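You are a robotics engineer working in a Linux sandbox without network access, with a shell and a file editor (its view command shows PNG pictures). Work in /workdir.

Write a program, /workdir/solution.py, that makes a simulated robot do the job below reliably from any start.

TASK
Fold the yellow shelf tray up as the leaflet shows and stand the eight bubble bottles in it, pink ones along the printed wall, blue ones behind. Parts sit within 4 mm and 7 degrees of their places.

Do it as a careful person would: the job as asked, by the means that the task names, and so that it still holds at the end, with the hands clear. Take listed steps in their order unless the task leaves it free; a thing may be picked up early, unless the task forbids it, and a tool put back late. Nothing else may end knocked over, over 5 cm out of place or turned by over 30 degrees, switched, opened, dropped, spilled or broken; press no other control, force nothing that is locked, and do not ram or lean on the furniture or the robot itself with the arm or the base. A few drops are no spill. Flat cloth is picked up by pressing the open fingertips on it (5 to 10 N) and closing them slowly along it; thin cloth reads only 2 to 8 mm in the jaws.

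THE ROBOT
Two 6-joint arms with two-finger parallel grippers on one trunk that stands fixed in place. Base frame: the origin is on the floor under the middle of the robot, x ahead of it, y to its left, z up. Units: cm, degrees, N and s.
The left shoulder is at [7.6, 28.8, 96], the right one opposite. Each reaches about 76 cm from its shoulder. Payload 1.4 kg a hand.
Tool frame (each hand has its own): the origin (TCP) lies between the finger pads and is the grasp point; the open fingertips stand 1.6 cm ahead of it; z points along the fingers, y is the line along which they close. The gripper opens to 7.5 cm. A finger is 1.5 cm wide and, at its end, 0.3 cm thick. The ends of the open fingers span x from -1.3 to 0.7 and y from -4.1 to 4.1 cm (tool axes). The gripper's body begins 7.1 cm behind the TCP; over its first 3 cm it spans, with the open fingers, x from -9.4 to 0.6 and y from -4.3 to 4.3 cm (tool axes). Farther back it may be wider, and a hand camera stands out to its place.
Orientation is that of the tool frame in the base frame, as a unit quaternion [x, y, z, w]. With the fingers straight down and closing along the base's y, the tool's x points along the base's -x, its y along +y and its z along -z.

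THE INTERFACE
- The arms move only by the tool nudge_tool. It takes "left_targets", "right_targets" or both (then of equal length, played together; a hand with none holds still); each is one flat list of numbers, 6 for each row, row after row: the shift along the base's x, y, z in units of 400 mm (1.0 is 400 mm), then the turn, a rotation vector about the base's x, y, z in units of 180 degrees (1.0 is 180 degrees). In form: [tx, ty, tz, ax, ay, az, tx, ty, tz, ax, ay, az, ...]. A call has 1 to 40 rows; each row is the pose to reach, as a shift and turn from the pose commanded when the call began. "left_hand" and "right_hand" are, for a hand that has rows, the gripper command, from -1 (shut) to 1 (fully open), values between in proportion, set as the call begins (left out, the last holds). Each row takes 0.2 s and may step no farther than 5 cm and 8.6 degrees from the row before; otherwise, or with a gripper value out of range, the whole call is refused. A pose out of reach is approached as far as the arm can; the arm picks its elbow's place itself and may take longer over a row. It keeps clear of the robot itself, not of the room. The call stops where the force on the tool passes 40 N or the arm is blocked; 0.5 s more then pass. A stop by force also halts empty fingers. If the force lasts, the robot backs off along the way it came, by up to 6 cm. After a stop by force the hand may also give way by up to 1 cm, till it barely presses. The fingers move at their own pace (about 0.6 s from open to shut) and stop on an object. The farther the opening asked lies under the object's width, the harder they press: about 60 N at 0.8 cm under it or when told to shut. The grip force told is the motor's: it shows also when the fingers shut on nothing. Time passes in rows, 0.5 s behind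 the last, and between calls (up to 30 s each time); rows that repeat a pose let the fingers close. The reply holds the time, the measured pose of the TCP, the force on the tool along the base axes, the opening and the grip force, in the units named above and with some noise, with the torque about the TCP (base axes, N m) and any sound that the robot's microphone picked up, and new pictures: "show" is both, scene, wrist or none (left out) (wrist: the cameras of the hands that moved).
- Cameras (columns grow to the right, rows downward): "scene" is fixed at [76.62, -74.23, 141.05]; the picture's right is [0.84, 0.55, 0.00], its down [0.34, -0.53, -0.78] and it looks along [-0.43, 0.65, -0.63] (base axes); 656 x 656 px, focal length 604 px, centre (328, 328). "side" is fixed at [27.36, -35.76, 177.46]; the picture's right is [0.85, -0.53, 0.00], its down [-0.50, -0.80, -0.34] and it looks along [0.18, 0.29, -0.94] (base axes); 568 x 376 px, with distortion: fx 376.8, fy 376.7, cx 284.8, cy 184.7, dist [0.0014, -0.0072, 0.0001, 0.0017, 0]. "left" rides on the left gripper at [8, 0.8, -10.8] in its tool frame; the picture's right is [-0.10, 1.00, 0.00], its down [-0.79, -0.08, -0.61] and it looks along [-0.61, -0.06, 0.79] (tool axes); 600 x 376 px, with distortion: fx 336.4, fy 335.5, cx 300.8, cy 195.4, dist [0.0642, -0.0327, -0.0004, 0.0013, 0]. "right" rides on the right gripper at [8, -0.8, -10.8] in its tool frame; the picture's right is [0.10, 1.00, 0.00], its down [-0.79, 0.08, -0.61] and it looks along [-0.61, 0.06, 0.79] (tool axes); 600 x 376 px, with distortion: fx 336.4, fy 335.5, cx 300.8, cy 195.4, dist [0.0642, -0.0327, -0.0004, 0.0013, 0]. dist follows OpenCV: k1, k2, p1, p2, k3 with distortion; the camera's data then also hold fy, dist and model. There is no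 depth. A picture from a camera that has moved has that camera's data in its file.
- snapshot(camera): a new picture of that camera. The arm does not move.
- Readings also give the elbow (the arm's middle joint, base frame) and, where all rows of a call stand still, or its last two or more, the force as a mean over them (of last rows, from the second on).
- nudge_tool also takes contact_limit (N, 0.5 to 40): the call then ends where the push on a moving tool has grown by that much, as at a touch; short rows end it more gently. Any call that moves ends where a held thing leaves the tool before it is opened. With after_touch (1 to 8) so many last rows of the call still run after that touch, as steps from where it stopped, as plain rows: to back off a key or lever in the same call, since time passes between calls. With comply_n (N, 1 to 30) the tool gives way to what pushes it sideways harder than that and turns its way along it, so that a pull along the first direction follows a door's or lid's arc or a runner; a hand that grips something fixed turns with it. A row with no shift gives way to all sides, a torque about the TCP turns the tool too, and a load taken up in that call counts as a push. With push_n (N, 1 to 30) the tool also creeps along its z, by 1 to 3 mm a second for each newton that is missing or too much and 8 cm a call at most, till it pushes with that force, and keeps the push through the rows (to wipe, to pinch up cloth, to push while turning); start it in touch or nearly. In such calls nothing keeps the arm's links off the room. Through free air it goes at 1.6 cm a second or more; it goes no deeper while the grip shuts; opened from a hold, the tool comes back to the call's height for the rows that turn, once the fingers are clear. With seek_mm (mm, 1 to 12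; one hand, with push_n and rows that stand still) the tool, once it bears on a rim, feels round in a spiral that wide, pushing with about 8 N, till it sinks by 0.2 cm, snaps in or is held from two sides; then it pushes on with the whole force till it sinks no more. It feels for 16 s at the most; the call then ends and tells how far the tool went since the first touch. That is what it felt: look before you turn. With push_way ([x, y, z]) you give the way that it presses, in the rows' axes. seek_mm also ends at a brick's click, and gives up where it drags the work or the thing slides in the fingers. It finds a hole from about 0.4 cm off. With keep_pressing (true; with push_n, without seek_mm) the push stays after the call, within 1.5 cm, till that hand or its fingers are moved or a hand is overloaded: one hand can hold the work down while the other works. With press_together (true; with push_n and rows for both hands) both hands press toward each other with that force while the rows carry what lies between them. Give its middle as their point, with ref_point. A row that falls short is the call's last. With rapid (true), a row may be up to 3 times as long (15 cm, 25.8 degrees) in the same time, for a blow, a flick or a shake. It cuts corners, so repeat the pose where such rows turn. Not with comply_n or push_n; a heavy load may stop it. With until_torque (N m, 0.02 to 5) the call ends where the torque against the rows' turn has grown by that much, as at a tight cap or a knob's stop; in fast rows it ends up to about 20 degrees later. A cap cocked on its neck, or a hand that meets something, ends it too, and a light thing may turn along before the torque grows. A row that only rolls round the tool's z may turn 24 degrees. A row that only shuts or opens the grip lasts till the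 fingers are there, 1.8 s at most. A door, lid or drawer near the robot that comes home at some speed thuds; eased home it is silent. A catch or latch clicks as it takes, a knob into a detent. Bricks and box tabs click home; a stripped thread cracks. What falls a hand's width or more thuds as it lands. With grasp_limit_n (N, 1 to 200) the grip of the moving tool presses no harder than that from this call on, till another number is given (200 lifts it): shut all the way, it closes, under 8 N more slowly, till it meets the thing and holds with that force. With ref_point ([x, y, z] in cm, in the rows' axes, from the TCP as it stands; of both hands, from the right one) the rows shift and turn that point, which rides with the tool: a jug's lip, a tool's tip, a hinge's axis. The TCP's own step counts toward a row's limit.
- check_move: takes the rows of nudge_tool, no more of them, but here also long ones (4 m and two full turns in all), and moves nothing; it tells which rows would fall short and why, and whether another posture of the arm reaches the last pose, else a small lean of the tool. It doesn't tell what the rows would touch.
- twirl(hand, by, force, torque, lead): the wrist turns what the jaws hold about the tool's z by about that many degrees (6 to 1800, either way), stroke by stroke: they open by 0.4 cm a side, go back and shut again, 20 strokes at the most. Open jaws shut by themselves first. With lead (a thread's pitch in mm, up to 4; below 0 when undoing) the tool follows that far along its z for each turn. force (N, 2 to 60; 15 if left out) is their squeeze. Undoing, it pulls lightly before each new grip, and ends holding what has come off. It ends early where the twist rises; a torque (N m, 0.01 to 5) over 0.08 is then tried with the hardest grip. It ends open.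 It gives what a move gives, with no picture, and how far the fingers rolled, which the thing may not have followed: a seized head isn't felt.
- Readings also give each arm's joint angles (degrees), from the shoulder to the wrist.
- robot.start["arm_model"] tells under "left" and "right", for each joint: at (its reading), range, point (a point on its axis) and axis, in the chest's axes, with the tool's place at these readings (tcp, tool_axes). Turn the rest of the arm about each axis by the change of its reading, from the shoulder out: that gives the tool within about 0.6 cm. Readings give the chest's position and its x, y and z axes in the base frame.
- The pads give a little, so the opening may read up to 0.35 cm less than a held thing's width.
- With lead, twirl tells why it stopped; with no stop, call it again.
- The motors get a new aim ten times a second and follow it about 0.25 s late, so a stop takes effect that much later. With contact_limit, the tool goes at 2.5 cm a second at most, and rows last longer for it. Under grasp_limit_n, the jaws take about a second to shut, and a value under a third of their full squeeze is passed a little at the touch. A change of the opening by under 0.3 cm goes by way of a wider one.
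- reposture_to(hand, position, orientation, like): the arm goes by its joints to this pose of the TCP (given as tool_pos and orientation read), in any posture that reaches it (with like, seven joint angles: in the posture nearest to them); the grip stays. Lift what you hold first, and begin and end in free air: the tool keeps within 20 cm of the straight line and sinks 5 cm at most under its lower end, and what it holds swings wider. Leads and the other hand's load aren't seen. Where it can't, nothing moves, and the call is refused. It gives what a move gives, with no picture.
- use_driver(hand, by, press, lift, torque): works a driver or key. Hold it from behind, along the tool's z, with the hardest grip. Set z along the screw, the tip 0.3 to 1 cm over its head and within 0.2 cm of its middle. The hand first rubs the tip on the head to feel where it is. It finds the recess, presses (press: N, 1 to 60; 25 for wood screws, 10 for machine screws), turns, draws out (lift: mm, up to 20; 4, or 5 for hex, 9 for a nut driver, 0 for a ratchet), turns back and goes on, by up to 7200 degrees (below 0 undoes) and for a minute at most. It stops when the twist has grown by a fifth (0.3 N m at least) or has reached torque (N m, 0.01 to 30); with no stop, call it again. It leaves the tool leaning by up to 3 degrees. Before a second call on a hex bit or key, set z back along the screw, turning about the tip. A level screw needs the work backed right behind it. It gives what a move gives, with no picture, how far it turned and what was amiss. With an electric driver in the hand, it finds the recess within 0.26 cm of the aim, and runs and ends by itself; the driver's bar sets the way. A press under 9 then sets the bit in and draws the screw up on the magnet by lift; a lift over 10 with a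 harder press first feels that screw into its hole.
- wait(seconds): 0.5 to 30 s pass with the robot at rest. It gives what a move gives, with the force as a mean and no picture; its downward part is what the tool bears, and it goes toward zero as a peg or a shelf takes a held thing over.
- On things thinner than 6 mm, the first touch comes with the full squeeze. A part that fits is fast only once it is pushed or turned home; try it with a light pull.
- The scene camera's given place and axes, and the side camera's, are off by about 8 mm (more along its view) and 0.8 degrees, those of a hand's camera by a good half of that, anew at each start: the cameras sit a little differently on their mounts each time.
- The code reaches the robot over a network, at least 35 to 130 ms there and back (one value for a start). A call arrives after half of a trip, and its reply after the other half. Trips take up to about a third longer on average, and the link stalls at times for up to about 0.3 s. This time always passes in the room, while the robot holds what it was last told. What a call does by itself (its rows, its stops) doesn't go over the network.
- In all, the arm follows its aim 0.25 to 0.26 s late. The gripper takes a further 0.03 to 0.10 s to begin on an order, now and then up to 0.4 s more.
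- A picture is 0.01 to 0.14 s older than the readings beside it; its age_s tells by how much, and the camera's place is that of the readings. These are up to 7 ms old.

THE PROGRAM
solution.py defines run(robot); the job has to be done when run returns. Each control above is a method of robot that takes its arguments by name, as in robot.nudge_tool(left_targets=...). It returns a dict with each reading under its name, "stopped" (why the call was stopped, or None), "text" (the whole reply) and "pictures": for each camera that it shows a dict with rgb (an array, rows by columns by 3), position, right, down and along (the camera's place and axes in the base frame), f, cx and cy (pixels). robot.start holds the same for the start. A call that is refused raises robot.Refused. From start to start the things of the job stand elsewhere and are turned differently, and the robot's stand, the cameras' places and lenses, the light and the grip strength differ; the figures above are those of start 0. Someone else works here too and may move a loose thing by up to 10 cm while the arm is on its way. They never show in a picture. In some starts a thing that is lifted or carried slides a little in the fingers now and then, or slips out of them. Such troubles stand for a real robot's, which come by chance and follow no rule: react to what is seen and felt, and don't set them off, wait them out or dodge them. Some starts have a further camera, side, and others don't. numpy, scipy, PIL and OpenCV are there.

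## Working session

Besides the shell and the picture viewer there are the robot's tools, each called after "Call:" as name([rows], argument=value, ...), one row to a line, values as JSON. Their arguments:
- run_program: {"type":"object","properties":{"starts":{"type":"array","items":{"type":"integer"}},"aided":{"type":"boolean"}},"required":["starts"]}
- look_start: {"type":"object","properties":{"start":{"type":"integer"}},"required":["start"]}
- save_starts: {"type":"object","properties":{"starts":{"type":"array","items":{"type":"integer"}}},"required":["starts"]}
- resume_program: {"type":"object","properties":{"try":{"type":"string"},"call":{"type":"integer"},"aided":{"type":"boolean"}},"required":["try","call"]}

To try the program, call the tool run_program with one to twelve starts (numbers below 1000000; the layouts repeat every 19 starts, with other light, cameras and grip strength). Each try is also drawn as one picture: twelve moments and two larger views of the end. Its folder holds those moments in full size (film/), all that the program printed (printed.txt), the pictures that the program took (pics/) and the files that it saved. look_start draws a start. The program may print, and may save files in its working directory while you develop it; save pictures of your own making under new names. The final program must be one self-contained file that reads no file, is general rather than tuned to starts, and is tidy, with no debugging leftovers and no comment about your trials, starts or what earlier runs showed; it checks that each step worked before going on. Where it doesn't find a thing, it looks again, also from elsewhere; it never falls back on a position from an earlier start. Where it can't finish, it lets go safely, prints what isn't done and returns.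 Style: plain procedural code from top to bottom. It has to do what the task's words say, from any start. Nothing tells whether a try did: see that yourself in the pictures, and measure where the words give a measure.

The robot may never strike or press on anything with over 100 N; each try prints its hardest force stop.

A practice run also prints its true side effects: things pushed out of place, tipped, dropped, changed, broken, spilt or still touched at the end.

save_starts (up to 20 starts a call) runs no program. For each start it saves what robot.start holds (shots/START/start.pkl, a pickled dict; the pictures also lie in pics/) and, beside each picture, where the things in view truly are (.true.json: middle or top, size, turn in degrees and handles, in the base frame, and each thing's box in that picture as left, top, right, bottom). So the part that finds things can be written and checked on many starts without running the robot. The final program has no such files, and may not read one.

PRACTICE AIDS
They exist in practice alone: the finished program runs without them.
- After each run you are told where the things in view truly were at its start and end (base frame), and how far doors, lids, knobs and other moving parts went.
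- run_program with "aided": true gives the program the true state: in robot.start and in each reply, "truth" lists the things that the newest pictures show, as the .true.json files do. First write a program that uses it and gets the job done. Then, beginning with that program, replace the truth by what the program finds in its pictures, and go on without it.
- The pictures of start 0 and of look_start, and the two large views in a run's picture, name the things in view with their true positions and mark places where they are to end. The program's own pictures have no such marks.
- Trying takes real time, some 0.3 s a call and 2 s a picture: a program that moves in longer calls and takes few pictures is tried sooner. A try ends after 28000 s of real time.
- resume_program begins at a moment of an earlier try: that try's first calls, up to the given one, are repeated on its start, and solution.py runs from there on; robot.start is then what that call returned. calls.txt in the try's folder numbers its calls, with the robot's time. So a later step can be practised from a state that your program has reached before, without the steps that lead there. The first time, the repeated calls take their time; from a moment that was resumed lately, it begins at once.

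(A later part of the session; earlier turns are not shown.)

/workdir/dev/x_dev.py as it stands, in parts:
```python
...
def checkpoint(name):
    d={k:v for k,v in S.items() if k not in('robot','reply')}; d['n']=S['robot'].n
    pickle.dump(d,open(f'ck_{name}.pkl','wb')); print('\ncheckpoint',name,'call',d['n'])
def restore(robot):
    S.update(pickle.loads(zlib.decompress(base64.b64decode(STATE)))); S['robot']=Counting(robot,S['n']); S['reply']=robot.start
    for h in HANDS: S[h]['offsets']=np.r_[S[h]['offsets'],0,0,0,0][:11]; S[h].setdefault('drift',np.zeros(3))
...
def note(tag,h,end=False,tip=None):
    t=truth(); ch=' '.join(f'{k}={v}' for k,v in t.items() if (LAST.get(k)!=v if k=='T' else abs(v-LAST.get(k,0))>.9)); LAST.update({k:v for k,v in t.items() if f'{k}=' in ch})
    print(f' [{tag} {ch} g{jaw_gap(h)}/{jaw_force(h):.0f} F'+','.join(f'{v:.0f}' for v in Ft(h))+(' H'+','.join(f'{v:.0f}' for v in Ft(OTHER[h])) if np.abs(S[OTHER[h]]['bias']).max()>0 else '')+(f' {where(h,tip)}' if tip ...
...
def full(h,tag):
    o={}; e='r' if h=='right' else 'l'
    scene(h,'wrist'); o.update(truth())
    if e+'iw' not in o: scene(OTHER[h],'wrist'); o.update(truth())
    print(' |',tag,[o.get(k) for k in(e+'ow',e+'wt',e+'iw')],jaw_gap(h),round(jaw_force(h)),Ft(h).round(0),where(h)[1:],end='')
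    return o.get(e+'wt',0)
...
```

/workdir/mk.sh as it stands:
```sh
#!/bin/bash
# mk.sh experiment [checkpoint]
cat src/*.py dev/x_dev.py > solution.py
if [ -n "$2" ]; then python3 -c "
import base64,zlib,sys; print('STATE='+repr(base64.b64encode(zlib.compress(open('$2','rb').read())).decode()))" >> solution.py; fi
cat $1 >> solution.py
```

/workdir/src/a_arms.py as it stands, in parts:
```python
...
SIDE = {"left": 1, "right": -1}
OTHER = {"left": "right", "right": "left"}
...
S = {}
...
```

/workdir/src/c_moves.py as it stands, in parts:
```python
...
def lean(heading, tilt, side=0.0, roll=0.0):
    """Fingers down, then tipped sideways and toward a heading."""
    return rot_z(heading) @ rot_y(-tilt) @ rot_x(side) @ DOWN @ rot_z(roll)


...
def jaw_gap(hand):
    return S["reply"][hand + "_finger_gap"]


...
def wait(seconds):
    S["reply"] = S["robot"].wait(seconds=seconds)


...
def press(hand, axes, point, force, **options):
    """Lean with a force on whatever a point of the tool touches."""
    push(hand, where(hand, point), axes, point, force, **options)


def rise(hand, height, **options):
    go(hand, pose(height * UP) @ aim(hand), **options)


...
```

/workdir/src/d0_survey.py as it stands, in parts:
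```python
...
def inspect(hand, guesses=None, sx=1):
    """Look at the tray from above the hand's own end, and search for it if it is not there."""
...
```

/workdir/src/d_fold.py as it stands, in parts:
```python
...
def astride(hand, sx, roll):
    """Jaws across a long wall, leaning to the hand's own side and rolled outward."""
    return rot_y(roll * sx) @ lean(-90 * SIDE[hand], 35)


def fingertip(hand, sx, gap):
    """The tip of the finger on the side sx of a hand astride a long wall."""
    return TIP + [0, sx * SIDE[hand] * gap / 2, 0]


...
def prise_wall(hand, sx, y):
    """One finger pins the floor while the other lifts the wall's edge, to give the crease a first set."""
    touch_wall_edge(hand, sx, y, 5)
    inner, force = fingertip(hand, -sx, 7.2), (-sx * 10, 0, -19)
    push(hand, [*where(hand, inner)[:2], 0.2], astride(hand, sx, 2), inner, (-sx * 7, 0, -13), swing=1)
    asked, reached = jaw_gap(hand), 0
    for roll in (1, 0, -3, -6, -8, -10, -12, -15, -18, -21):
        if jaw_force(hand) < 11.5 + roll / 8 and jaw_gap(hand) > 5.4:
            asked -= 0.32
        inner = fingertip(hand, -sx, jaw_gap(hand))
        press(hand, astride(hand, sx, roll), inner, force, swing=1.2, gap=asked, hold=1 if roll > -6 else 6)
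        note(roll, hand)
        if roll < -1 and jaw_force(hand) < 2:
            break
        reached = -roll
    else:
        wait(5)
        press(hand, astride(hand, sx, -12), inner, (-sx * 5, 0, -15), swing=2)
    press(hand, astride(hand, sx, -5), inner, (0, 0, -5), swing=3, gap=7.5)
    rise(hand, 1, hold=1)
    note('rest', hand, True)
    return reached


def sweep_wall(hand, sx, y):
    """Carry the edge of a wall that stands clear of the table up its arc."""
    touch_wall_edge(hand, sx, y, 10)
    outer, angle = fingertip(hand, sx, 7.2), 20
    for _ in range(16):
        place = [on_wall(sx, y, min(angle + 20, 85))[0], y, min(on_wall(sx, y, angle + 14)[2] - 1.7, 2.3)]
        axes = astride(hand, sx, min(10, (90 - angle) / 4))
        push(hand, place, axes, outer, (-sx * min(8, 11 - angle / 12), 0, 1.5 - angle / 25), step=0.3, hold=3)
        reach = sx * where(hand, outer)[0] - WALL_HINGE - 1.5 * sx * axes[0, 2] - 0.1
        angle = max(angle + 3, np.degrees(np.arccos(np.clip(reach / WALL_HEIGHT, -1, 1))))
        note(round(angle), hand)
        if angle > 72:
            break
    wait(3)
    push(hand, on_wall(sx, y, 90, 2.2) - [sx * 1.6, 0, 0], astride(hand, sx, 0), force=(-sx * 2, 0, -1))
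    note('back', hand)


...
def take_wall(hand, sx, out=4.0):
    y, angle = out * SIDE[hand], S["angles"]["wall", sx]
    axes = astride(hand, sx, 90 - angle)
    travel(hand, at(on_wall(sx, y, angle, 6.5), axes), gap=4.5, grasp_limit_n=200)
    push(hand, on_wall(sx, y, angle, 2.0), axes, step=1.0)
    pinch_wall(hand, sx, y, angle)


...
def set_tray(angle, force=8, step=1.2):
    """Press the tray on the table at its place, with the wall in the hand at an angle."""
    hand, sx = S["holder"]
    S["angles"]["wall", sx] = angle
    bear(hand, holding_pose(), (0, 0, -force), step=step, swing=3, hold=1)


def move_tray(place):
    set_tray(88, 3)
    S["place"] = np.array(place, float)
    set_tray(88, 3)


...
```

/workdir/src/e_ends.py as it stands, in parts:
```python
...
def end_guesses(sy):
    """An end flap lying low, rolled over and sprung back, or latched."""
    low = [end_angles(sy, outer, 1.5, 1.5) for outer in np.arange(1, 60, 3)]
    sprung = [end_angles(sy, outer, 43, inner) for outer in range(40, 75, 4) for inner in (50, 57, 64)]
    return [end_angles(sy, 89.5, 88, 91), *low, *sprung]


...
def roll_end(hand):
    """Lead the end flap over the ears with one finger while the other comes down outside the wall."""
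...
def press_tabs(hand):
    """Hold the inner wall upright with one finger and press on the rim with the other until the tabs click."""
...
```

Call:
resume_program(try="106_start0", call=215, aided=true)

```text
start 0: the program ran to its end; ended at 436 s after 40 calls; force stops 0; side effects: shelf tray is still touched; picture: runs/108_start0/film.png
truly, at the start (base frame, cm): yellow shelf tray middle [44.0, -1.8, 74.1], turned -108.0 degrees; small bubble bottle middle [41.3, 25.5, 79.9], turned 4.0 degrees; small bubble bottle middle [42.9, -30.2, 79.9], turned 167.0 degrees; small bubble bottle middle [44.5, 34.3, 79.9], turned 35.0 degrees; small bubble bottle middle [36.6, -38.7, 79.9], turned 72.0 degrees; small bubble bottle middle [56.8, -29.0, 79.9], turned 7.0 degrees; small bubble bottle middle [49.6, 22.2, 79.9], turned -28.0 degrees; small bubble bottle middle [58.8, -42.8, 79.9], turned 13.0 degrees; small bubble bottle middle [63.6, 21.7, 79.9], turned 69.0 degrees; yellow shelf tray front wall middle [36.5, 0.7, 74.1], turned to -0.0 degrees (shut 90.0, open 0.0); yellow shelf tray left front ear middle [40.6, 12.5, 74.1], turned to -0.0 degrees (shut 90.0, open 0.0); yellow shelf tray left outer wall middle [48.1, 10.5, 74.1], turned to 0.0 degrees (shut 90.0, open 0.0); yellow shelf tray left wall top middle [49.0, 13.2, 74.1], turned to -0.0 degrees (shut 90.0, open 0.0); yellow shelf tray left inner wall middle [49.8, 15.8, 74.1], turned to -0.0 degrees (shut 90.0, open 0.0); yellow shelf tray right front ear middle [32.7, -11.3, 74.1], turned to 0.0 degrees (shut 90.0, open 0.0); yellow shelf tray back wall middle [51.5, -4.3, 74.1], turned to -0.0 degrees (shut 90.0, open 0.0)
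truly, at the end (base frame, cm): yellow shelf tray middle [41.9, -4.0, 74.1], turned -68.0 degrees; small bubble bottle middle [43.5, -34.7, 79.9], turned 163.0 degrees; small bubble bottle middle [44.5, 34.3, 79.9], turned 35.0 degrees; small bubble bottle middle [36.6, -38.7, 79.9], turned 72.0 degrees; small bubble bottle middle [56.8, -29.0, 79.9], turned 7.0 degrees; small bubble bottle middle [52.3, 35.1, 79.9], turned -11.0 degrees; small bubble bottle middle [58.8, -42.8, 79.9], turned 13.0 degrees; small bubble bottle middle [63.6, 21.7, 79.9], turned 69.0 degrees; yellow shelf tray front wall middle [36.6, -6.1, 76.6], turned to 85.6 degrees (shut 90.0, open 0.0); yellow shelf tray back wall middle [48.9, -1.2, 75.5], turned to 32.1 degrees (shut 90.0, open 0.0); yellow shelf tray left back ear middle [44.1, 10.4, 75.4], turned to 0.4 degrees (shut 90.0, open 0.0); yellow shelf tray right outer wall middle [46.7, -16.1, 74.2], turned to 1.1 degrees (shut 90.0, open 0.0); yellow shelf tray right front ear middle [41.1, -17.9, 76.4], turned to -6.4 degrees (shut 90.0, open 0.0); yellow shelf tray right back ear middle [53.4, -12.9, 75.4], turned to 0.4 degrees (shut 90.0, open 0.0); yellow shelf tray left outer wall middle [37.0, 8.0, 74.2], turned to 0.5 degrees (shut 90.0, open 0.0); yellow shelf tray right wall top middle [47.8, -18.7, 74.2], turned to -0.0 degrees (shut 90.0, open 0.0)
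truly, parts that move: yellow shelf tray front wall turns from 90 (shut) to 0 (open) degrees: -0 at the start, -0 to 144.4 on the way, 85.6 at the end; yellow shelf tray left front ear turns from 90 (shut) to 0 (open) degrees: -0 at the start, -17.7 to -0 on the way, -6.4 at the end; yellow shelf tray left outer wall turns from 90 (shut) to 0 (open) degrees: 0 at the start, 0 to 0.7 on the way, 0.5 at the end; yellow shelf tray left wall top turns from 90 (shut) to 0 (open) degrees: -0 at the start, -0.1 to 0.1 on the way, 0 at the end; yellow shelf tray left inner wall turns from 90 (shut) to 0 (open) degrees: -0 at the start, -0.1 to -0 on the way, -0 at the end; yellow shelf tray right front ear turns from 90 (shut) to 0 (open) degrees: 0 at the start, -6.5 to 0.1 on the way, -6.4 at the end; yellow shelf tray back wall turns from 90 (shut) to 0 (open) degrees: -0 at the start, -0 to 58.6 on the way, 32.1 at the end; yellow shelf tray right inner wall turns from 90 (shut) to 0 (open) degrees: -0 at the start, -0 to -0 on the way, -0 at the end
 [touch T=([42.7, -4.0, 74.1], -73.0, 0) fw=85.8 rfe=-6.5 g7.25/3 F7,-0,2 H-3,-2,16 [10.13  5.78  0.17]] [1 bw=2.1 g7.15/6 F12,-2,15 H-4,-2,15 [3.06 5.6  0.54]] [0 T=([42.6, -4.0, 74.1], -73.0, 0) bw=3.2 g7.12/12 F12,-2,16 H-4,-2,16 [3.11 5.61 0.54]] [-3 T=([42.6, -4.0, 74.1], -72.0, 0) bw=7.1 g7.1/10 F13,-3,16 H-3,-1,15 [3.13 5.59 0.56]] [-6 bw=11.3 g7.08/9 F13,-2,15 H-4,-1,15 [3.09 5.6  0.62]] [-9 T=([42.5, -4.0, 74.1], -72.0, 0) bw=14.8 g7.05/7 F12,-1,16 H-4,-2,15 [3.03 5.59 0.63]] [-12 bw=19.1 g7.0/10 F14,-2,15 H-3,-0,15 [2.91 5.64 0.7 ]] [-15 T=([42.4, -4.0, 74.1], -71.0, 0) bw=23.0 g6.95/8 F13,-3,14 H-3,-2,16 [2.86 5.68 0.7 ]] [-18 T=([42.3, -4.0, 74.1], -71.0, 0) bw=27.4 g6.9/9 F14,-3,14 H-4,-2,16 [2.74 5.71 0.76]] [-21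 bw=32.5 g6.8/10 F10,-1,17 H-4,-1,15 [2.74 5.74 0.76]] [-24 bw=36.2 g6.75/7 F13,-1,16 H-4,-1,15 [2.71 5.73 0.81]] [rest T=([42.2, -4.0, 74.1], -71.0, 0) bw=18.3 g7.47/0 F-1,-1,-2 H-4,-1,16]

 look235 0.97 [41.54 -3.87 19.6 ] [-0.76  0.13  0.6 ] bw=18/18.3
 [touch T=([42.3, -4.0, 74.1], -71.0, 0) g7.3/3 F6,-1,3 H-4,-1,15 [9.8  5.94 0.17]] [1 T=([42.2, -4.0, 74.1], -70.0, 0) bw=20.2 g7.15/10 F10,-0,17 H-5,-1,15 [2.64 5.76 0.54]] [0 bw=21.7 g7.15/9 F12,-2,16 H-4,-1,15 [2.74 5.73 0.55]] [-3 bw=26.0 g7.08/11 F11,-1,16 H-4,-1,16 [2.75 5.76 0.59]] [-6 bw=29.7 g7.03/8 F11,-3,16 H-5,-0,16 [2.78 5.77 0.61]] [-9 bw=34.4 g6.92/9 F12,-3,14 H-4,-2,15 [2.74 5.79 0.64]] [-12 bw=39.1 g6.83/9 F11,0,14 H-4,-1,16 [2.69 5.75 0.68]] [-15 T=([42.1, -4.0, 74.1], -70.0, 0) bw=44.4 g6.7/8 F13,-3,14 H-5,-0,15 [2.64 5.77 0.69]] [-18 bw=48.7 g6.6/8 F13,-3,15 H-4,-1,14 [2.61 5.79 0.76]] [-21 bw=54.1 g6.4/8 F13,-2,14 H-5,-2,16 [2.61 5.81 0.79]] [-24 T=([42.1, -4.0, 74.1], -69.0, 0) bw=58.6 lfe=-6.4 g6.25/6 F13,-2,16 H-5,-1,16 [2.59 5.86 0.82]] [rest T=([41.9, -4.0, 74.1], -68.0, 0) bw=32.1 row=1.1 g7.5/0 F0,1,-2 H-4,-0,15]

 look255 0.96 [41.   -3.81 22.22] [-0.9   0.19  0.22] bw=31/32.1
```

```bash
cd /workdir; python3 - <<'EOF'
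p='src/d_fold.py'; s=open(p).read()
a=s.index('    asked, reached = jaw_gap(hand), 0'); b=s.index('def sweep_wall')
s=s[:a]+'''    for roll in (1, 0, -3, -6, -9, -12, -15, -18, -21, -24, -26):
        inner = fingertip(hand, -sx, jaw_gap(hand))
        press(hand, astride(hand, sx, roll), inner, force, swing=1.2, gap=0, grasp_limit_n=11, hold=1 if roll > -6 else 5)
        if jaw_gap(hand) < 5:
            break
    else:
        wait(5)
        note(roll, hand)
        press(hand, astride(hand, sx, -12), inner, (-sx * 5, 0, -15), swing=2)
    press(hand, astride(hand, sx, -5), inner, (0, 0, -5), swing=3, gap=7.5)
    rise(hand, 1, hold=1)
    note('rest', hand, True)


'''+s[b:]
open(p,'w').write(s)
EOF
cat > dev/e52.py <<'EOF'
_push=push
def push(hand,*a,**k):
    _push(hand,*a,**k)
    if S.get('log'): full(hand,''); print()
@guard
def run(robot):
    restore(robot)
    hand='left'; sy = SIDE[hand]
    inspect(hand, end_guesses(sy))
    take_wall(OTHER[hand], -1, 6.5)
    move_tray(S["work"] - [0, 2 * sy, 0])
    set_tray(89, force=10)
    inspect(hand)
    checkpoint('held')
    S['log']=1
    roll_end(hand)
    press_tabs(hand)
EOF
./mk.sh dev/e52.py runs/106_start0/ck_crease.pkl
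```

```text
(no output)
```

Call:
resume_program(try="106_start0", call=517, aided=true)

```text
start 0: the program ran to its end; ended at 1038 s after 87 calls; force stops 3, the hardest at 40 N; side effects: shelf tray front is still touched; picture: runs/109_start0/film.png
truly, at the start (base frame, cm): yellow shelf tray middle [44.0, -1.8, 74.1], turned -108.0 degrees; small bubble bottle middle [41.3, 25.5, 79.9], turned 4.0 degrees; small bubble bottle middle [42.9, -30.2, 79.9], turned 167.0 degrees; small bubble bottle middle [44.5, 34.3, 79.9], turned 35.0 degrees; small bubble bottle middle [36.6, -38.7, 79.9], turned 72.0 degrees; small bubble bottle middle [56.8, -29.0, 79.9], turned 7.0 degrees; small bubble bottle middle [49.6, 22.2, 79.9], turned -28.0 degrees; small bubble bottle middle [58.8, -42.8, 79.9], turned 13.0 degrees; small bubble bottle middle [63.6, 21.7, 79.9], turned 69.0 degrees; yellow shelf tray front wall middle [36.5, 0.7, 74.1], turned to -0.0 degrees (shut 90.0, open 0.0); yellow shelf tray left front ear middle [40.6, 12.5, 74.1], turned to -0.0 degrees (shut 90.0, open 0.0); yellow shelf tray left outer wall middle [48.1, 10.5, 74.1], turned to 0.0 degrees (shut 90.0, open 0.0); yellow shelf tray left wall top middle [49.0, 13.2, 74.1], turned to -0.0 degrees (shut 90.0, open 0.0); yellow shelf tray left inner wall middle [49.8, 15.8, 74.1], turned to -0.0 degrees (shut 90.0, open 0.0); yellow shelf tray right front ear middle [32.7, -11.3, 74.1], turned to 0.0 degrees (shut 90.0, open 0.0); yellow shelf tray back wall middle [51.5, -4.3, 74.1], turned to -0.0 degrees (shut 90.0, open 0.0)
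truly, at the end (base frame, cm): yellow shelf tray middle [42.2, -1.3, 74.1], turned -88.0 degrees; small bubble bottle middle [37.0, 34.9, 79.9], turned 20.0 degrees; small bubble bottle middle [43.5, -34.7, 79.9], turned 163.0 degrees; small bubble bottle middle [44.5, 34.3, 79.9], turned 35.0 degrees; small bubble bottle middle [36.6, -38.7, 79.9], turned 72.0 degrees; small bubble bottle middle [56.8, -29.0, 79.9], turned 7.0 degrees; small bubble bottle middle [52.3, 35.1, 79.9], turned -11.0 degrees; small bubble bottle middle [58.8, -42.8, 79.9], turned 13.0 degrees; small bubble bottle middle [63.6, 21.7, 79.9], turned 69.0 degrees; yellow shelf tray right front ear middle [39.4, -11.6, 76.5], turned to 89.6 degrees (shut 90.0, open 0.0); yellow shelf tray left inner wall middle [41.8, 9.8, 79.4], turned to 52.5 degrees (shut 90.0, open 0.0); yellow shelf tray front wall middle [36.7, -1.5, 76.6], turned to 88.5 degrees (shut 90.0, open 0.0); yellow shelf tray right outer wall middle [42.7, -14.0, 75.2], turned to 25.7 degrees (shut 90.0, open 0.0); yellow shelf tray left wall top middle [41.7, 12.2, 78.3], turned to 57.1 degrees (shut 90.0, open 0.0); yellow shelf tray right back ear middle [45.8, -11.5, 76.6], turned to 85.0 degrees (shut 90.0, open 0.0); yellow shelf tray left front ear middle [38.7, 8.9, 76.5], turned to 87.9 degrees (shut 90.0, open 0.0)
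truly, parts that move: yellow shelf tray front wall turns from 90 (shut) to 0 (open) degrees: -0 at the start, -0 to 88.6 on the way, 88.5 at the end; yellow shelf tray left front ear turns from 90 (shut) to 0 (open) degrees: -0 at the start, -6.4 to 148.7 on the way, 87.9 at the end; yellow shelf tray left outer wall turns from 90 (shut) to 0 (open) degrees: 0 at the start, 0 to 90.6 on the way, 87.4 at the end; yellow shelf tray left wall top turns from 90 (shut) to 0 (open) degrees: -0 at the start, -0.2 to 98.8 on the way, 57.1 at the end; yellow shelf tray left inner wall turns from 90 (shut) to 0 (open) degrees: -0 at the start, -0.1 to 93.9 on the way, 52.5 at the end; yellow shelf tray right front ear turns from 90 (shut) to 0 (open) degrees: 0 at the start, -6.4 to 153 on the way, 89.6 at the end; yellow shelf tray back wall turns from 90 (shut) to 0 (open) degrees: -0 at the start, -0 to 146.2 on the way, 86.5 at the end; yellow shelf tray left back ear turns from 90 (shut) to 0 (open) degrees: 0.4 at the start, -22.3 to 161.8 on the way, 89.2 at the end

 look520 0.88 [41.77  0.08 -0.08] [-0.83  0.08 -0.08] low=26/ lwt=1/1.3 liw=1/1.3
 [pinch T=([42.4, 0.0, 74.1], -91.0, 0) rfe=89.7 fw=87.0 row=27.2 rbe=85.1 rwt=1.3 riw=1.4 bw=86.5 g0.2/60 F-2,-1,1 [-5.61 -6.74  2.11]]
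 look529 0.90 [42.02 -2.12 -0.42] [-0.88 -0.12 -0.42] 

checkpoint held call 529
 |  [25.0, 1.3, 1.3] 0.0 46 [1. 4. 0.] [19.91  1.42]
 |  [34.7, 3.6, 3.1] 0.0 46 [-0.  3.  2.] [18.75  3.27]
 |  [49.0, 6.4, 5.6] 0.0 46 [ 0.  1. -2.] [16.48  6.03]
 |  [63.6, 7.4, 6.6] 0.0 46 [-0.  0. -2.] [14.02  7.67]
 |  [83.8, 6.4, 5.4] 1.5 0 [-1.  2. -1.] [11.81  8.23]
 |  [90.6, 26.7, 12.3] 2.98 0 [-3.  3.  2.] [10.    7.28]
 |  [90.5, 48.0, 11.8] 4.5 1 [-0.  1.  4.] [9.8  6.17]
 |  [87.3, 72.5, 11.4] 4.5 1 [ 2. -1.  3.] [9.64 5.14]
 |  [84.7, 93.8, 11.6] 4.3 1 [0. 0. 6.] [9.65 4.16]
 |  [90.5, 93.1, 16.3] 3.85 2 [-1. -1.  7.] [9.24 3.83]
 |  [88.2, 98.6, 38.1] 3.0 1 [ 0. -1.  3.] [9.44 3.05]
 |  [88.7, 98.8, 57.4] 2.0 1 [-1. -0.  3.] [9.68 2.82]
 |  [89.7, 87.6, 74.5] 1.62 13 [ 2. -2. -2.] [9.86 2.95]
 |  [90.5, 74.7, 93.9] 1.3 34 [ 1.  0. -1.] [9.91 3.03]
 |  [88.8, 77.9, 91.1] 1.45 9 [-1. -4.  1.] [10.51  3.45]
 |  [88.8, 77.9, 91.1] 2.02 5 [-2. -6. -0.] [10.45  3.49]
 |  [88.8, 77.9, 91.1] 2.88 4 [-3. -5.  1.] [10.91  3.68]
 |  [88.8, 77.9, 91.1] 3.65 3 [-0. -7.  1.] [11.16  3.78]
 |  [88.8, 77.9, 91.1] 4.5 4 [-0. -7. -0.] [11.62  4.  ]
 |  [88.8, 77.9, 91.1] 5.25 4 [ 1. -9.  1.] [11.81  4.09]
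 |  [88.8, 77.9, 91.2] 5.22 2 [ 2. -9.  2.] [11.14  4.4 ]
 |  [88.8, 77.9, 91.2] 5.22 1 [ 0. -9.  2.] [10.6   4.58]
 |  [88.8, 77.9, 91.2] 5.2 1 [-1. -9.  0.] [10.02  4.7 ]
 |  [88.8, 77.9, 91.2] 5.22 2 [-1. -7. 11.] [9.88 4.1 ]
 |  [88.8, 77.9, 91.2] 5.25 2 [ 3. -6. 22.] [9.89 4.16]
 |  [88.7, 77.9, 91.1] 5.28 5 [ 4. -6. 25.] [9.94 3.96]
 | 0 [88.7, 77.9, 91.1] 5.28 5 [ 5. -6. 25.] [9.94 3.96] |  [88.7, 77.9, 91.1] 5.2 0 [ -0. -10.   2.] [10.14  5.68]
 |  [88.7, 77.9, 91.1] 5.22 1 [-5. -8. 14.] [10.01  4.08]
 |  [88.7, 78.0, 91.1] 5.28 5 [-2. -5. 24.] [10.05  4.03]
 |  [88.7, 78.0, 91.0] 5.3 6 [ 5. -7. 25.] [10.06  3.97]
 | 1 [88.7, 78.0, 91.0] 5.3 6 [ 4. -7. 25.] [10.06  3.97] |  [88.7, 78.0, 91.0] 5.2 1 [ -0. -11.   1.] [10.13  5.55]
 |  [88.7, 78.0, 91.0] 5.2 1 [-4. -7. 12.] [10.05  4.1 ]
 |  [88.7, 78.0, 91.0] 5.25 3 [ 2. -4. 22.] [10.01  4.13]
 |  [88.7, 78.0, 90.9] 5.25 4 [ 3. -5. 25.] [10.08  3.99]
 | 2 [88.7, 78.1, 90.9] 5.25 3 [ 4. -5. 25.] [10.08  3.99] |  [87.4, 77.4, 75.7] 5.2 0 [-0. -1. -1.] [9.24 4.75]
```

```bash
cd /workdir; cat runs/102_start19/printed.txt | cut -c1-300 | tail -22; grep -l "tabs\| | 0 \[" runs/*/printed.txt | tr '\n' ' '; ls dev | tr '\n' ' '
```

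```text
 look460 0.61 [42.55  0.33 -0.17] [-0.25  0.33 -0.17] low=19/26.3 row=20/ rwt=4/1.3 riw=4/1.4

checkpoint crease call 460

 look463 0.64 [42.31 -0.07 -0.19] [-0.49 -0.07 -0.19] low=21/ lwt=4/1.3 liw=4/1.3
 [pinch T=([43.2, 0.0, 74.2], -90.0, 0) row=26.6 rwt=1.3 riw=1.4 g0.19/60 F-1,-1,2 [-5.49 -6.64  2.24]]
 look472 0.70 [42.35 -1.59  0.43] [-0.65 -0.09  0.43] row=22/26.6

  SOUND call 495 ['heard: click, click']
 | 0 [89.4, 89.7, 90.2] 5.34 8 [ 3. -4. 24.] [10.28  3.92]
 look505 0.70 [42.53 -1.23  0.84] [-0.07 -0.03 -1.16] low=92/ lwt=83/88.9 liw=96/ row=19/26.5

 look511 0.54 [42.46 -1.01  1.63] [-0.14  0.19 -0.37] lwt=83/88.9 liw=96/90.2 row=13/ rwt=3/1.2 riw=3/1.3
 [pinch T=([43.5, -1.1, 74.2], -88.0, 0) liw=90.2 lwt=88.9 low=89.4 lbe=89.4 g0.19/60 F1,-0,5 [-5.37  6.53  2.18]]
 look520 0.55 [43.17  1.94  0.03] [0.17 0.34 0.03] lbe=95/89.4 lwt=83/88.9 liw=96/90.2
 | 0 [89.6, 70.8, 107.4] 5.31 7 [ 4.  4. 22.] [-10.53   3.9 ]
  SOUND call 550 ['heard: click, click']
 | 1 [89.5, 89.4, 91.1] 5.31 7 [ 3.  4. 23.] [-10.98   3.86]
 look558 0.53 [41.9   1.14 -2.1 ] [-0.4   0.14 -0.1 ] lbe=95/89.4 lwt=84/88.9 liw=96/90.3 row=91/ rwt=83/88.0 riw=96/

checkpoint fold_ends call 561
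clock 1000.1
runs/084_start12/printed.txt runs/086_start12/printed.txt runs/087_start12/printed.txt runs/088_start12/printed.txt runs/102_start19/printed.txt runs/106_start0/printed.txt runs/106_start1/printed.txt runs/109_start0/printed.txt b_vision_old.py base.py cal.py cal2.py dry.py e1.py e10.py e11.py e12.py e13.py e14.py e15.py e16.py e17.py e18.py e19.py e2.py e20.py e21.py e22.py e23.py e24.py e25.py e26.py e27.py e28.py e29.py e3.py e30.py e31.py e32.py e33.py e34.py e35.py e36.py e37.py e38.py e4.py e40.py e41.py e42.py e43.py e44.py e45.py e46.py e47.py e48.py e5.py e50.py e51.py e52.py e6.py e7.py e8.py e9.py fing.py geo.py kin.py lay.py mont.py off.py r1.py reach.py reach2.py rect.py rectall.py sv.py t.py t1.py t10.py t11.py t12.py t13.py t14.py t15.py t16.py t17.py t2.py t3.py t4.py t5.py t6.py t7.py t8.py t9.py t_search.py tall.py top.py tv.py views.pkl x_common.py x_dev.py zb.py zv.py 
```

```bash
cd /workdir; cat > dev/e53.py <<'EOF'
def P(hand,*a,**k):
    push(hand,*a,**k); full(hand,''); print()
@guard
def run(robot):
    restore(robot)
    hand='left'; sy = SIDE[hand]
    roll_end(hand)
    checkpoint('rolled')
    P(hand, (-2, sy * 9.8, 2.0), lean(0, 10), gap=2.0, hold=3)
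    P(hand, (-2, sy * 9.8, 1.0), lean(0, 10), gap=2.0, hold=3)
    P(hand, (-2, sy * 10.0, 1.0), lean(0, 10), gap=0, grasp_limit_n=15, hold=8)
    P(hand, (-2, sy * 10.2, 1.0), lean(0, 10), gap=0, grasp_limit_n=30, hold=8)
    P(hand, (-2, sy * 10.2, 1.0), lean(0, 10), gap=0, grasp_limit_n=200, hold=8)
    P(hand, (-2, sy * 10.2, 1.0), lean(0, 10), gap=0, grasp_limit_n=8, hold=8)
    P(hand, (-2, sy * 10.2, 1.0), lean(0, 10), gap=0, grasp_limit_n=200, hold=8)
    P(hand, (-2, sy * 10.2, 1.0), lean(0, 10), gap=0, grasp_limit_n=8, hold=8)
    checkpoint('pinched')
    P(hand, (-2, sy * 10.2, 1.0), lean(0, 10), gap=1.6, grasp_limit_n=200, hold=8)
    P(hand, (-2, sy * 10.2, 1.0), lean(0, 10), gap=2.6, grasp_limit_n=200, hold=8)
EOF
./mk.sh dev/e53.py runs/109_start0/ck_held.pkl
```

```text
(no output)
```

Call:
resume_program(try="109_start0", call=529, aided=true)

```text
start 0: the program ran to its end; ended at 985 s after 33 calls; force stops 0; side effects: shelf tray front is still touched; picture: runs/110_start0/film.png
truly, at the start (base frame, cm): yellow shelf tray middle [44.0, -1.8, 74.1], turned -108.0 degrees; small bubble bottle middle [41.3, 25.5, 79.9], turned 4.0 degrees; small bubble bottle middle [42.9, -30.2, 79.9], turned 167.0 degrees; small bubble bottle middle [44.5, 34.3, 79.9], turned 35.0 degrees; small bubble bottle middle [36.6, -38.7, 79.9], turned 72.0 degrees; small bubble bottle middle [56.8, -29.0, 79.9], turned 7.0 degrees; small bubble bottle middle [49.6, 22.2, 79.9], turned -28.0 degrees; small bubble bottle middle [58.8, -42.8, 79.9], turned 13.0 degrees; small bubble bottle middle [63.6, 21.7, 79.9], turned 69.0 degrees; yellow shelf tray front wall middle [36.5, 0.7, 74.1], turned to -0.0 degrees (shut 90.0, open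 0.0); yellow shelf tray left front ear middle [40.6, 12.5, 74.1], turned to -0.0 degrees (shut 90.0, open 0.0); yellow shelf tray left outer wall middle [48.1, 10.5, 74.1], turned to 0.0 degrees (shut 90.0, open 0.0); yellow shelf tray left wall top middle [49.0, 13.2, 74.1], turned to -0.0 degrees (shut 90.0, open 0.0); yellow shelf tray left inner wall middle [49.8, 15.8, 74.1], turned to -0.0 degrees (shut 90.0, open 0.0); yellow shelf tray right front ear middle [32.7, -11.3, 74.1], turned to 0.0 degrees (shut 90.0, open 0.0); yellow shelf tray back wall middle [51.5, -4.3, 74.1], turned to -0.0 degrees (shut 90.0, open 0.0)
truly, at the end (base frame, cm): yellow shelf tray middle [42.9, -2.1, 74.1], turned -90.0 degrees; small bubble bottle middle [37.0, 34.9, 79.9], turned 20.0 degrees; small bubble bottle middle [43.5, -34.7, 79.9], turned 163.0 degrees; small bubble bottle middle [44.5, 34.3, 79.9], turned 35.0 degrees; small bubble bottle middle [36.6, -38.7, 79.9], turned 72.0 degrees; small bubble bottle middle [56.8, -29.0, 79.9], turned 7.0 degrees; small bubble bottle middle [52.3, 35.1, 79.9], turned -11.0 degrees; small bubble bottle middle [58.8, -42.8, 79.9], turned 13.0 degrees; small bubble bottle middle [63.6, 21.7, 79.9], turned 69.0 degrees; yellow shelf tray left front ear middle [39.8, 8.1, 76.5], turned to 89.4 degrees (shut 90.0, open 0.0); yellow shelf tray left inner wall middle [42.9, 7.7, 76.7], turned to 97.1 degrees (shut 90.0, open 0.0); yellow shelf tray left outer wall middle [42.9, 8.4, 76.6], turned to 89.4 degrees (shut 90.0, open 0.0); yellow shelf tray left wall top middle [42.9, 8.1, 79.1], turned to 82.0 degrees (shut 90.0, open 0.0); yellow shelf tray right front ear middle [39.7, -12.3, 76.5], turned to 89.7 degrees (shut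 90.0, open 0.0); yellow shelf tray left back ear middle [46.2, 8.1, 76.6], turned to 89.4 degrees (shut 90.0, open 0.0); yellow shelf tray front wall middle [37.4, -2.1, 76.6], turned to 88.2 degrees (shut 90.0, open 0.0)
truly, parts that move: yellow shelf tray front wall turns from 90 (shut) to 0 (open) degrees: -0 at the start, -0 to 88.6 on the way, 88.2 at the end; yellow shelf tray left front ear turns from 90 (shut) to 0 (open) degrees: -0 at the start, -0 to 90.7 on the way, 89.4 at the end; yellow shelf tray left outer wall turns from 90 (shut) to 0 (open) degrees: 0 at the start, 0 to 90.6 on the way, 89.4 at the end; yellow shelf tray left wall top turns from 90 (shut) to 0 (open) degrees: -0 at the start, -0 to 98.8 on the way, 82 at the end; yellow shelf tray left inner wall turns from 90 (shut) to 0 (open) degrees: -0 at the start, -0 to 103.5 on the way, 97.1 at the end; yellow shelf tray right front ear turns from 90 (shut) to 0 (open) degrees: 0 at the start, 0 to 89.7 on the way, 89.7 at the end; yellow shelf tray back wall turns from 90 (shut) to 0 (open) degrees: -0 at the start, -0 to 86.5 on the way, 86.5 at the end; yellow shelf tray left back ear turns from 90 (shut) to 0 (open) degrees: 95 at the start, 89.4 to 110.7 on the way, 89.4 at the end

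checkpoint rolled call 542
 |  [88.8, 98.7, 59.9] 2.0 2 [-2.  1.  5.] [9.8  2.32]
 |  [88.9, 98.4, 60.2] 2.1 8 [-1.  2. 15.] [9.67 1.79]
 |  [89.2, 96.5, 62.4] 2.05 15 [-0.  0. 16.] [9.73 1.78]
 |  [89.6, 86.5, 76.3] 1.8 27 [-2.  1. 16.] [9.72 1.8 ]
 |  [89.7, 76.9, 103.5] 0.85 60 [ 1. -1. 17.] [10.11  1.72]

  SOUND call 553 ['heard: click, click']
 |  [89.6, 81.8, 98.7] 0.93 10 [-0.  1. 13.] [10.11  1.6 ]
 |  [89.6, 81.8, 98.7] 0.85 60 [-3.  1. 12.] [10.17  1.59]
 |  [89.6, 81.9, 98.6] 0.93 10 [-2.  2. 11.] [10.11  1.57]

checkpoint pinched call 558
 |  [89.4, 82.0, 97.1] 1.62 0 [-0. -0.  0.] [10.05  1.73]
 |  [89.4, 82.0, 97.1] 2.62 0 [ 0. -1.  0.] [10.06  1.74]
```

```bash
cd /workdir; cat > dev/e53.py <<'EOF'
def P(hand,*a,**k):
    push(hand,*a,**k); full(hand,''); print()
@guard
def run(robot):
    restore(robot)
    hand='left'; sy = SIDE[hand]
    P(hand, (-2, sy * 9.4, 2.7), lean(0, 10), gap=3.2, hold=3)
    P(hand, (-2, sy * 9.4, 1.2), lean(0, 10), gap=3.2, hold=3)
    for f in (15,22,30,40,200):
        P(hand, (-2, sy * (10.75-jaw_gap(hand)/2), 1.2), lean(0, 10), gap=0, grasp_limit_n=f, hold=8)
    P(hand, (-2, sy * 10.2, 1.2), lean(0, 10), gap=0, grasp_limit_n=8, hold=8)
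    for f in (8,16,24):
        P(hand, (-2, sy * 10.2, 1.2), lean(0, 10), force=(0,0,-f), hold=4)
    P(hand, (-2, sy * 10.2, 1.2), lean(0, 10), gap=2.6, grasp_limit_n=200, hold=8)
    rise(hand,6)
    axes=lean(0,10)
    P(hand,(0,sy*9.95,6.5),axes,gap=0,hold=3)
    for f in (5,10,20):
        P(hand,(0,sy*9.95,5.3),axes,force=(0,0,-f),hold=3)
    rise(hand,3); full(hand,'')
    wait(30); full(hand,'')
EOF
./mk.sh dev/e53.py runs/110_start0/ck_rolled.pkl
```

```text
(no output)
```

Call:
resume_program(try="110_start0", call=542, aided=true)

```text
start 0: the program ran to its end; ended at 1032 s after 37 calls; force stops 0; side effects: shelf tray front is still touched; picture: runs/111_start0/film.png
truly, at the start (base frame, cm): yellow shelf tray middle [44.0, -1.8, 74.1], turned -108.0 degrees; small bubble bottle middle [41.3, 25.5, 79.9], turned 4.0 degrees; small bubble bottle middle [42.9, -30.2, 79.9], turned 167.0 degrees; small bubble bottle middle [44.5, 34.3, 79.9], turned 35.0 degrees; small bubble bottle middle [36.6, -38.7, 79.9], turned 72.0 degrees; small bubble bottle middle [56.8, -29.0, 79.9], turned 7.0 degrees; small bubble bottle middle [49.6, 22.2, 79.9], turned -28.0 degrees; small bubble bottle middle [58.8, -42.8, 79.9], turned 13.0 degrees; small bubble bottle middle [63.6, 21.7, 79.9], turned 69.0 degrees; yellow shelf tray front wall middle [36.5, 0.7, 74.1], turned to -0.0 degrees (shut 90.0, open 0.0); yellow shelf tray left front ear middle [40.6, 12.5, 74.1], turned to -0.0 degrees (shut 90.0, open 0.0); yellow shelf tray left outer wall middle [48.1, 10.5, 74.1], turned to 0.0 degrees (shut 90.0, open 0.0); yellow shelf tray left wall top middle [49.0, 13.2, 74.1], turned to -0.0 degrees (shut 90.0, open 0.0); yellow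 shelf tray left inner wall middle [49.8, 15.8, 74.1], turned to -0.0 degrees (shut 90.0, open 0.0); yellow shelf tray right front ear middle [32.7, -11.3, 74.1], turned to 0.0 degrees (shut 90.0, open 0.0); yellow shelf tray back wall middle [51.5, -4.3, 74.1], turned to -0.0 degrees (shut 90.0, open 0.0)
truly, at the end (base frame, cm): yellow shelf tray middle [42.8, -2.1, 74.1], turned -90.0 degrees; small bubble bottle middle [37.0, 34.9, 79.9], turned 20.0 degrees; small bubble bottle middle [43.5, -34.7, 79.9], turned 163.0 degrees; small bubble bottle middle [44.5, 34.3, 79.9], turned 35.0 degrees; small bubble bottle middle [36.6, -38.7, 79.9], turned 72.0 degrees; small bubble bottle middle [56.8, -29.0, 79.9], turned 7.0 degrees; small bubble bottle middle [52.3, 35.1, 79.9], turned -11.0 degrees; small bubble bottle middle [58.8, -42.8, 79.9], turned 13.0 degrees; small bubble bottle middle [63.6, 21.7, 79.9], turned 69.0 degrees; yellow shelf tray right front ear middle [39.6, -12.3, 76.5], turned to 89.6 degrees (shut 90.0, open 0.0); yellow shelf tray left wall top middle [42.9, 8.1, 79.1], turned to 89.9 degrees (shut 90.0, open 0.0); yellow shelf tray front wall middle [37.3, -2.1, 76.6], turned to 88.4 degrees (shut 90.0, open 0.0); yellow shelf tray left inner wall middle [42.9, 7.7, 76.7], turned to 89.3 degrees (shut 90.0, open 0.0); yellow shelf tray left outer wall middle [42.9, 8.4, 76.6], turned to 89.4 degrees (shut 90.0, open 0.0); yellow shelf tray left back ear middle [46.1, 8.1, 76.6], turned to 89.4 degrees (shut 90.0, open 0.0); yellow shelf tray left front ear middle [39.7, 8.1, 76.5], turned to 89.4 degrees (shut 90.0, open 0.0)
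truly, parts that move: yellow shelf tray front wall turns from 90 (shut) to 0 (open) degrees: -0 at the start, -0 to 88.6 on the way, 88.4 at the end; yellow shelf tray left front ear turns from 90 (shut) to 0 (open) degrees: -0 at the start, -0 to 90.7 on the way, 89.4 at the end; yellow shelf tray left outer wall turns from 90 (shut) to 0 (open) degrees: 0 at the start, 0 to 90.6 on the way, 89.4 at the end; yellow shelf tray left wall top turns from 90 (shut) to 0 (open) degrees: -0 at the start, -0 to 98.8 on the way, 89.9 at the end; yellow shelf tray left inner wall turns from 90 (shut) to 0 (open) degrees: -0 at the start, -0 to 107.8 on the way, 89.3 at the end; yellow shelf tray right front ear turns from 90 (shut) to 0 (open) degrees: 0 at the start, 0 to 89.7 on the way, 89.6 at the end; yellow shelf tray back wall turns from 90 (shut) to 0 (open) degrees: -0 at the start, -0 to 86.5 on the way, 86.5 at the end; yellow shelf tray right outer wall turns from 90 (shut) to 0 (open) degrees: 27.2 at the start, 27.2 to 27.2 on the way, 27.2 at the end
 |  [88.0, 95.4, 43.4] 3.2 0 [-2.  0.  1.] [9.34 2.85]
 |  [88.5, 98.3, 50.8] 3.2 1 [-1. -1.  2.] [9.19 1.5 ]
 |  [89.9, 92.1, 67.6] 2.23 12 [1. 1. 4.] [9.35 1.44]
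 |  [90.3, 73.0, 107.2] 0.88 35 [0. 0. 6.] [9.97 1.42]
 |  [89.9, 72.7, 107.5] 0.88 35 [ 1. -1.  6.] [10.2   1.41]
 |  [89.9, 72.6, 107.6] 0.85 43 [-2. -1.  4.] [10.21  1.4 ]
 |  [89.9, 72.6, 107.7] 0.85 44 [-1. -1.  4.] [10.21  1.4 ]
 |  [89.9, 72.4, 107.8] 0.85 44 [ 2. -1.  6.] [10.15  1.41]
 |  [89.9, 72.4, 107.8] 0.85 43 [ 2. -1. 12.] [10.12  1.47]
 |  [89.9, 72.4, 107.8] 0.85 43 [-0. -1. 23.] [10.09  1.48]
 |  [89.9, 72.8, 107.5] 0.85 43 [-2.  1. 28.] [10.16  1.46]
 |  [89.6, 76.8, 102.2] 2.55 0 [ 1. -0. -2.] [10.32  1.01]
 |  [89.5, 77.6, 101.4] 0.0 46 [-2.  1.  0.] [9.89 6.62]

  SOUND call 570 ['heard: click, click']
 |  [89.5, 80.7, 98.3] 0.0 46 [-2.  0.  4.] [10.08  5.4 ]
 |  [89.5, 80.7, 98.3] 0.0 46 [-1.  1. 10.] [10.05  5.38]
 |  [90.5, 91.2, 89.3] 0.0 46 [-1.  0. 18.] [9.9  5.36]
 |  [89.4, 89.9, 89.3] 0.0 47 [ 0.  0. -0.] [9.9  8.23] |  [89.4, 89.9, 89.3] 0.0 46 [ 1. -0. -1.] [9.83 8.4 ]
```

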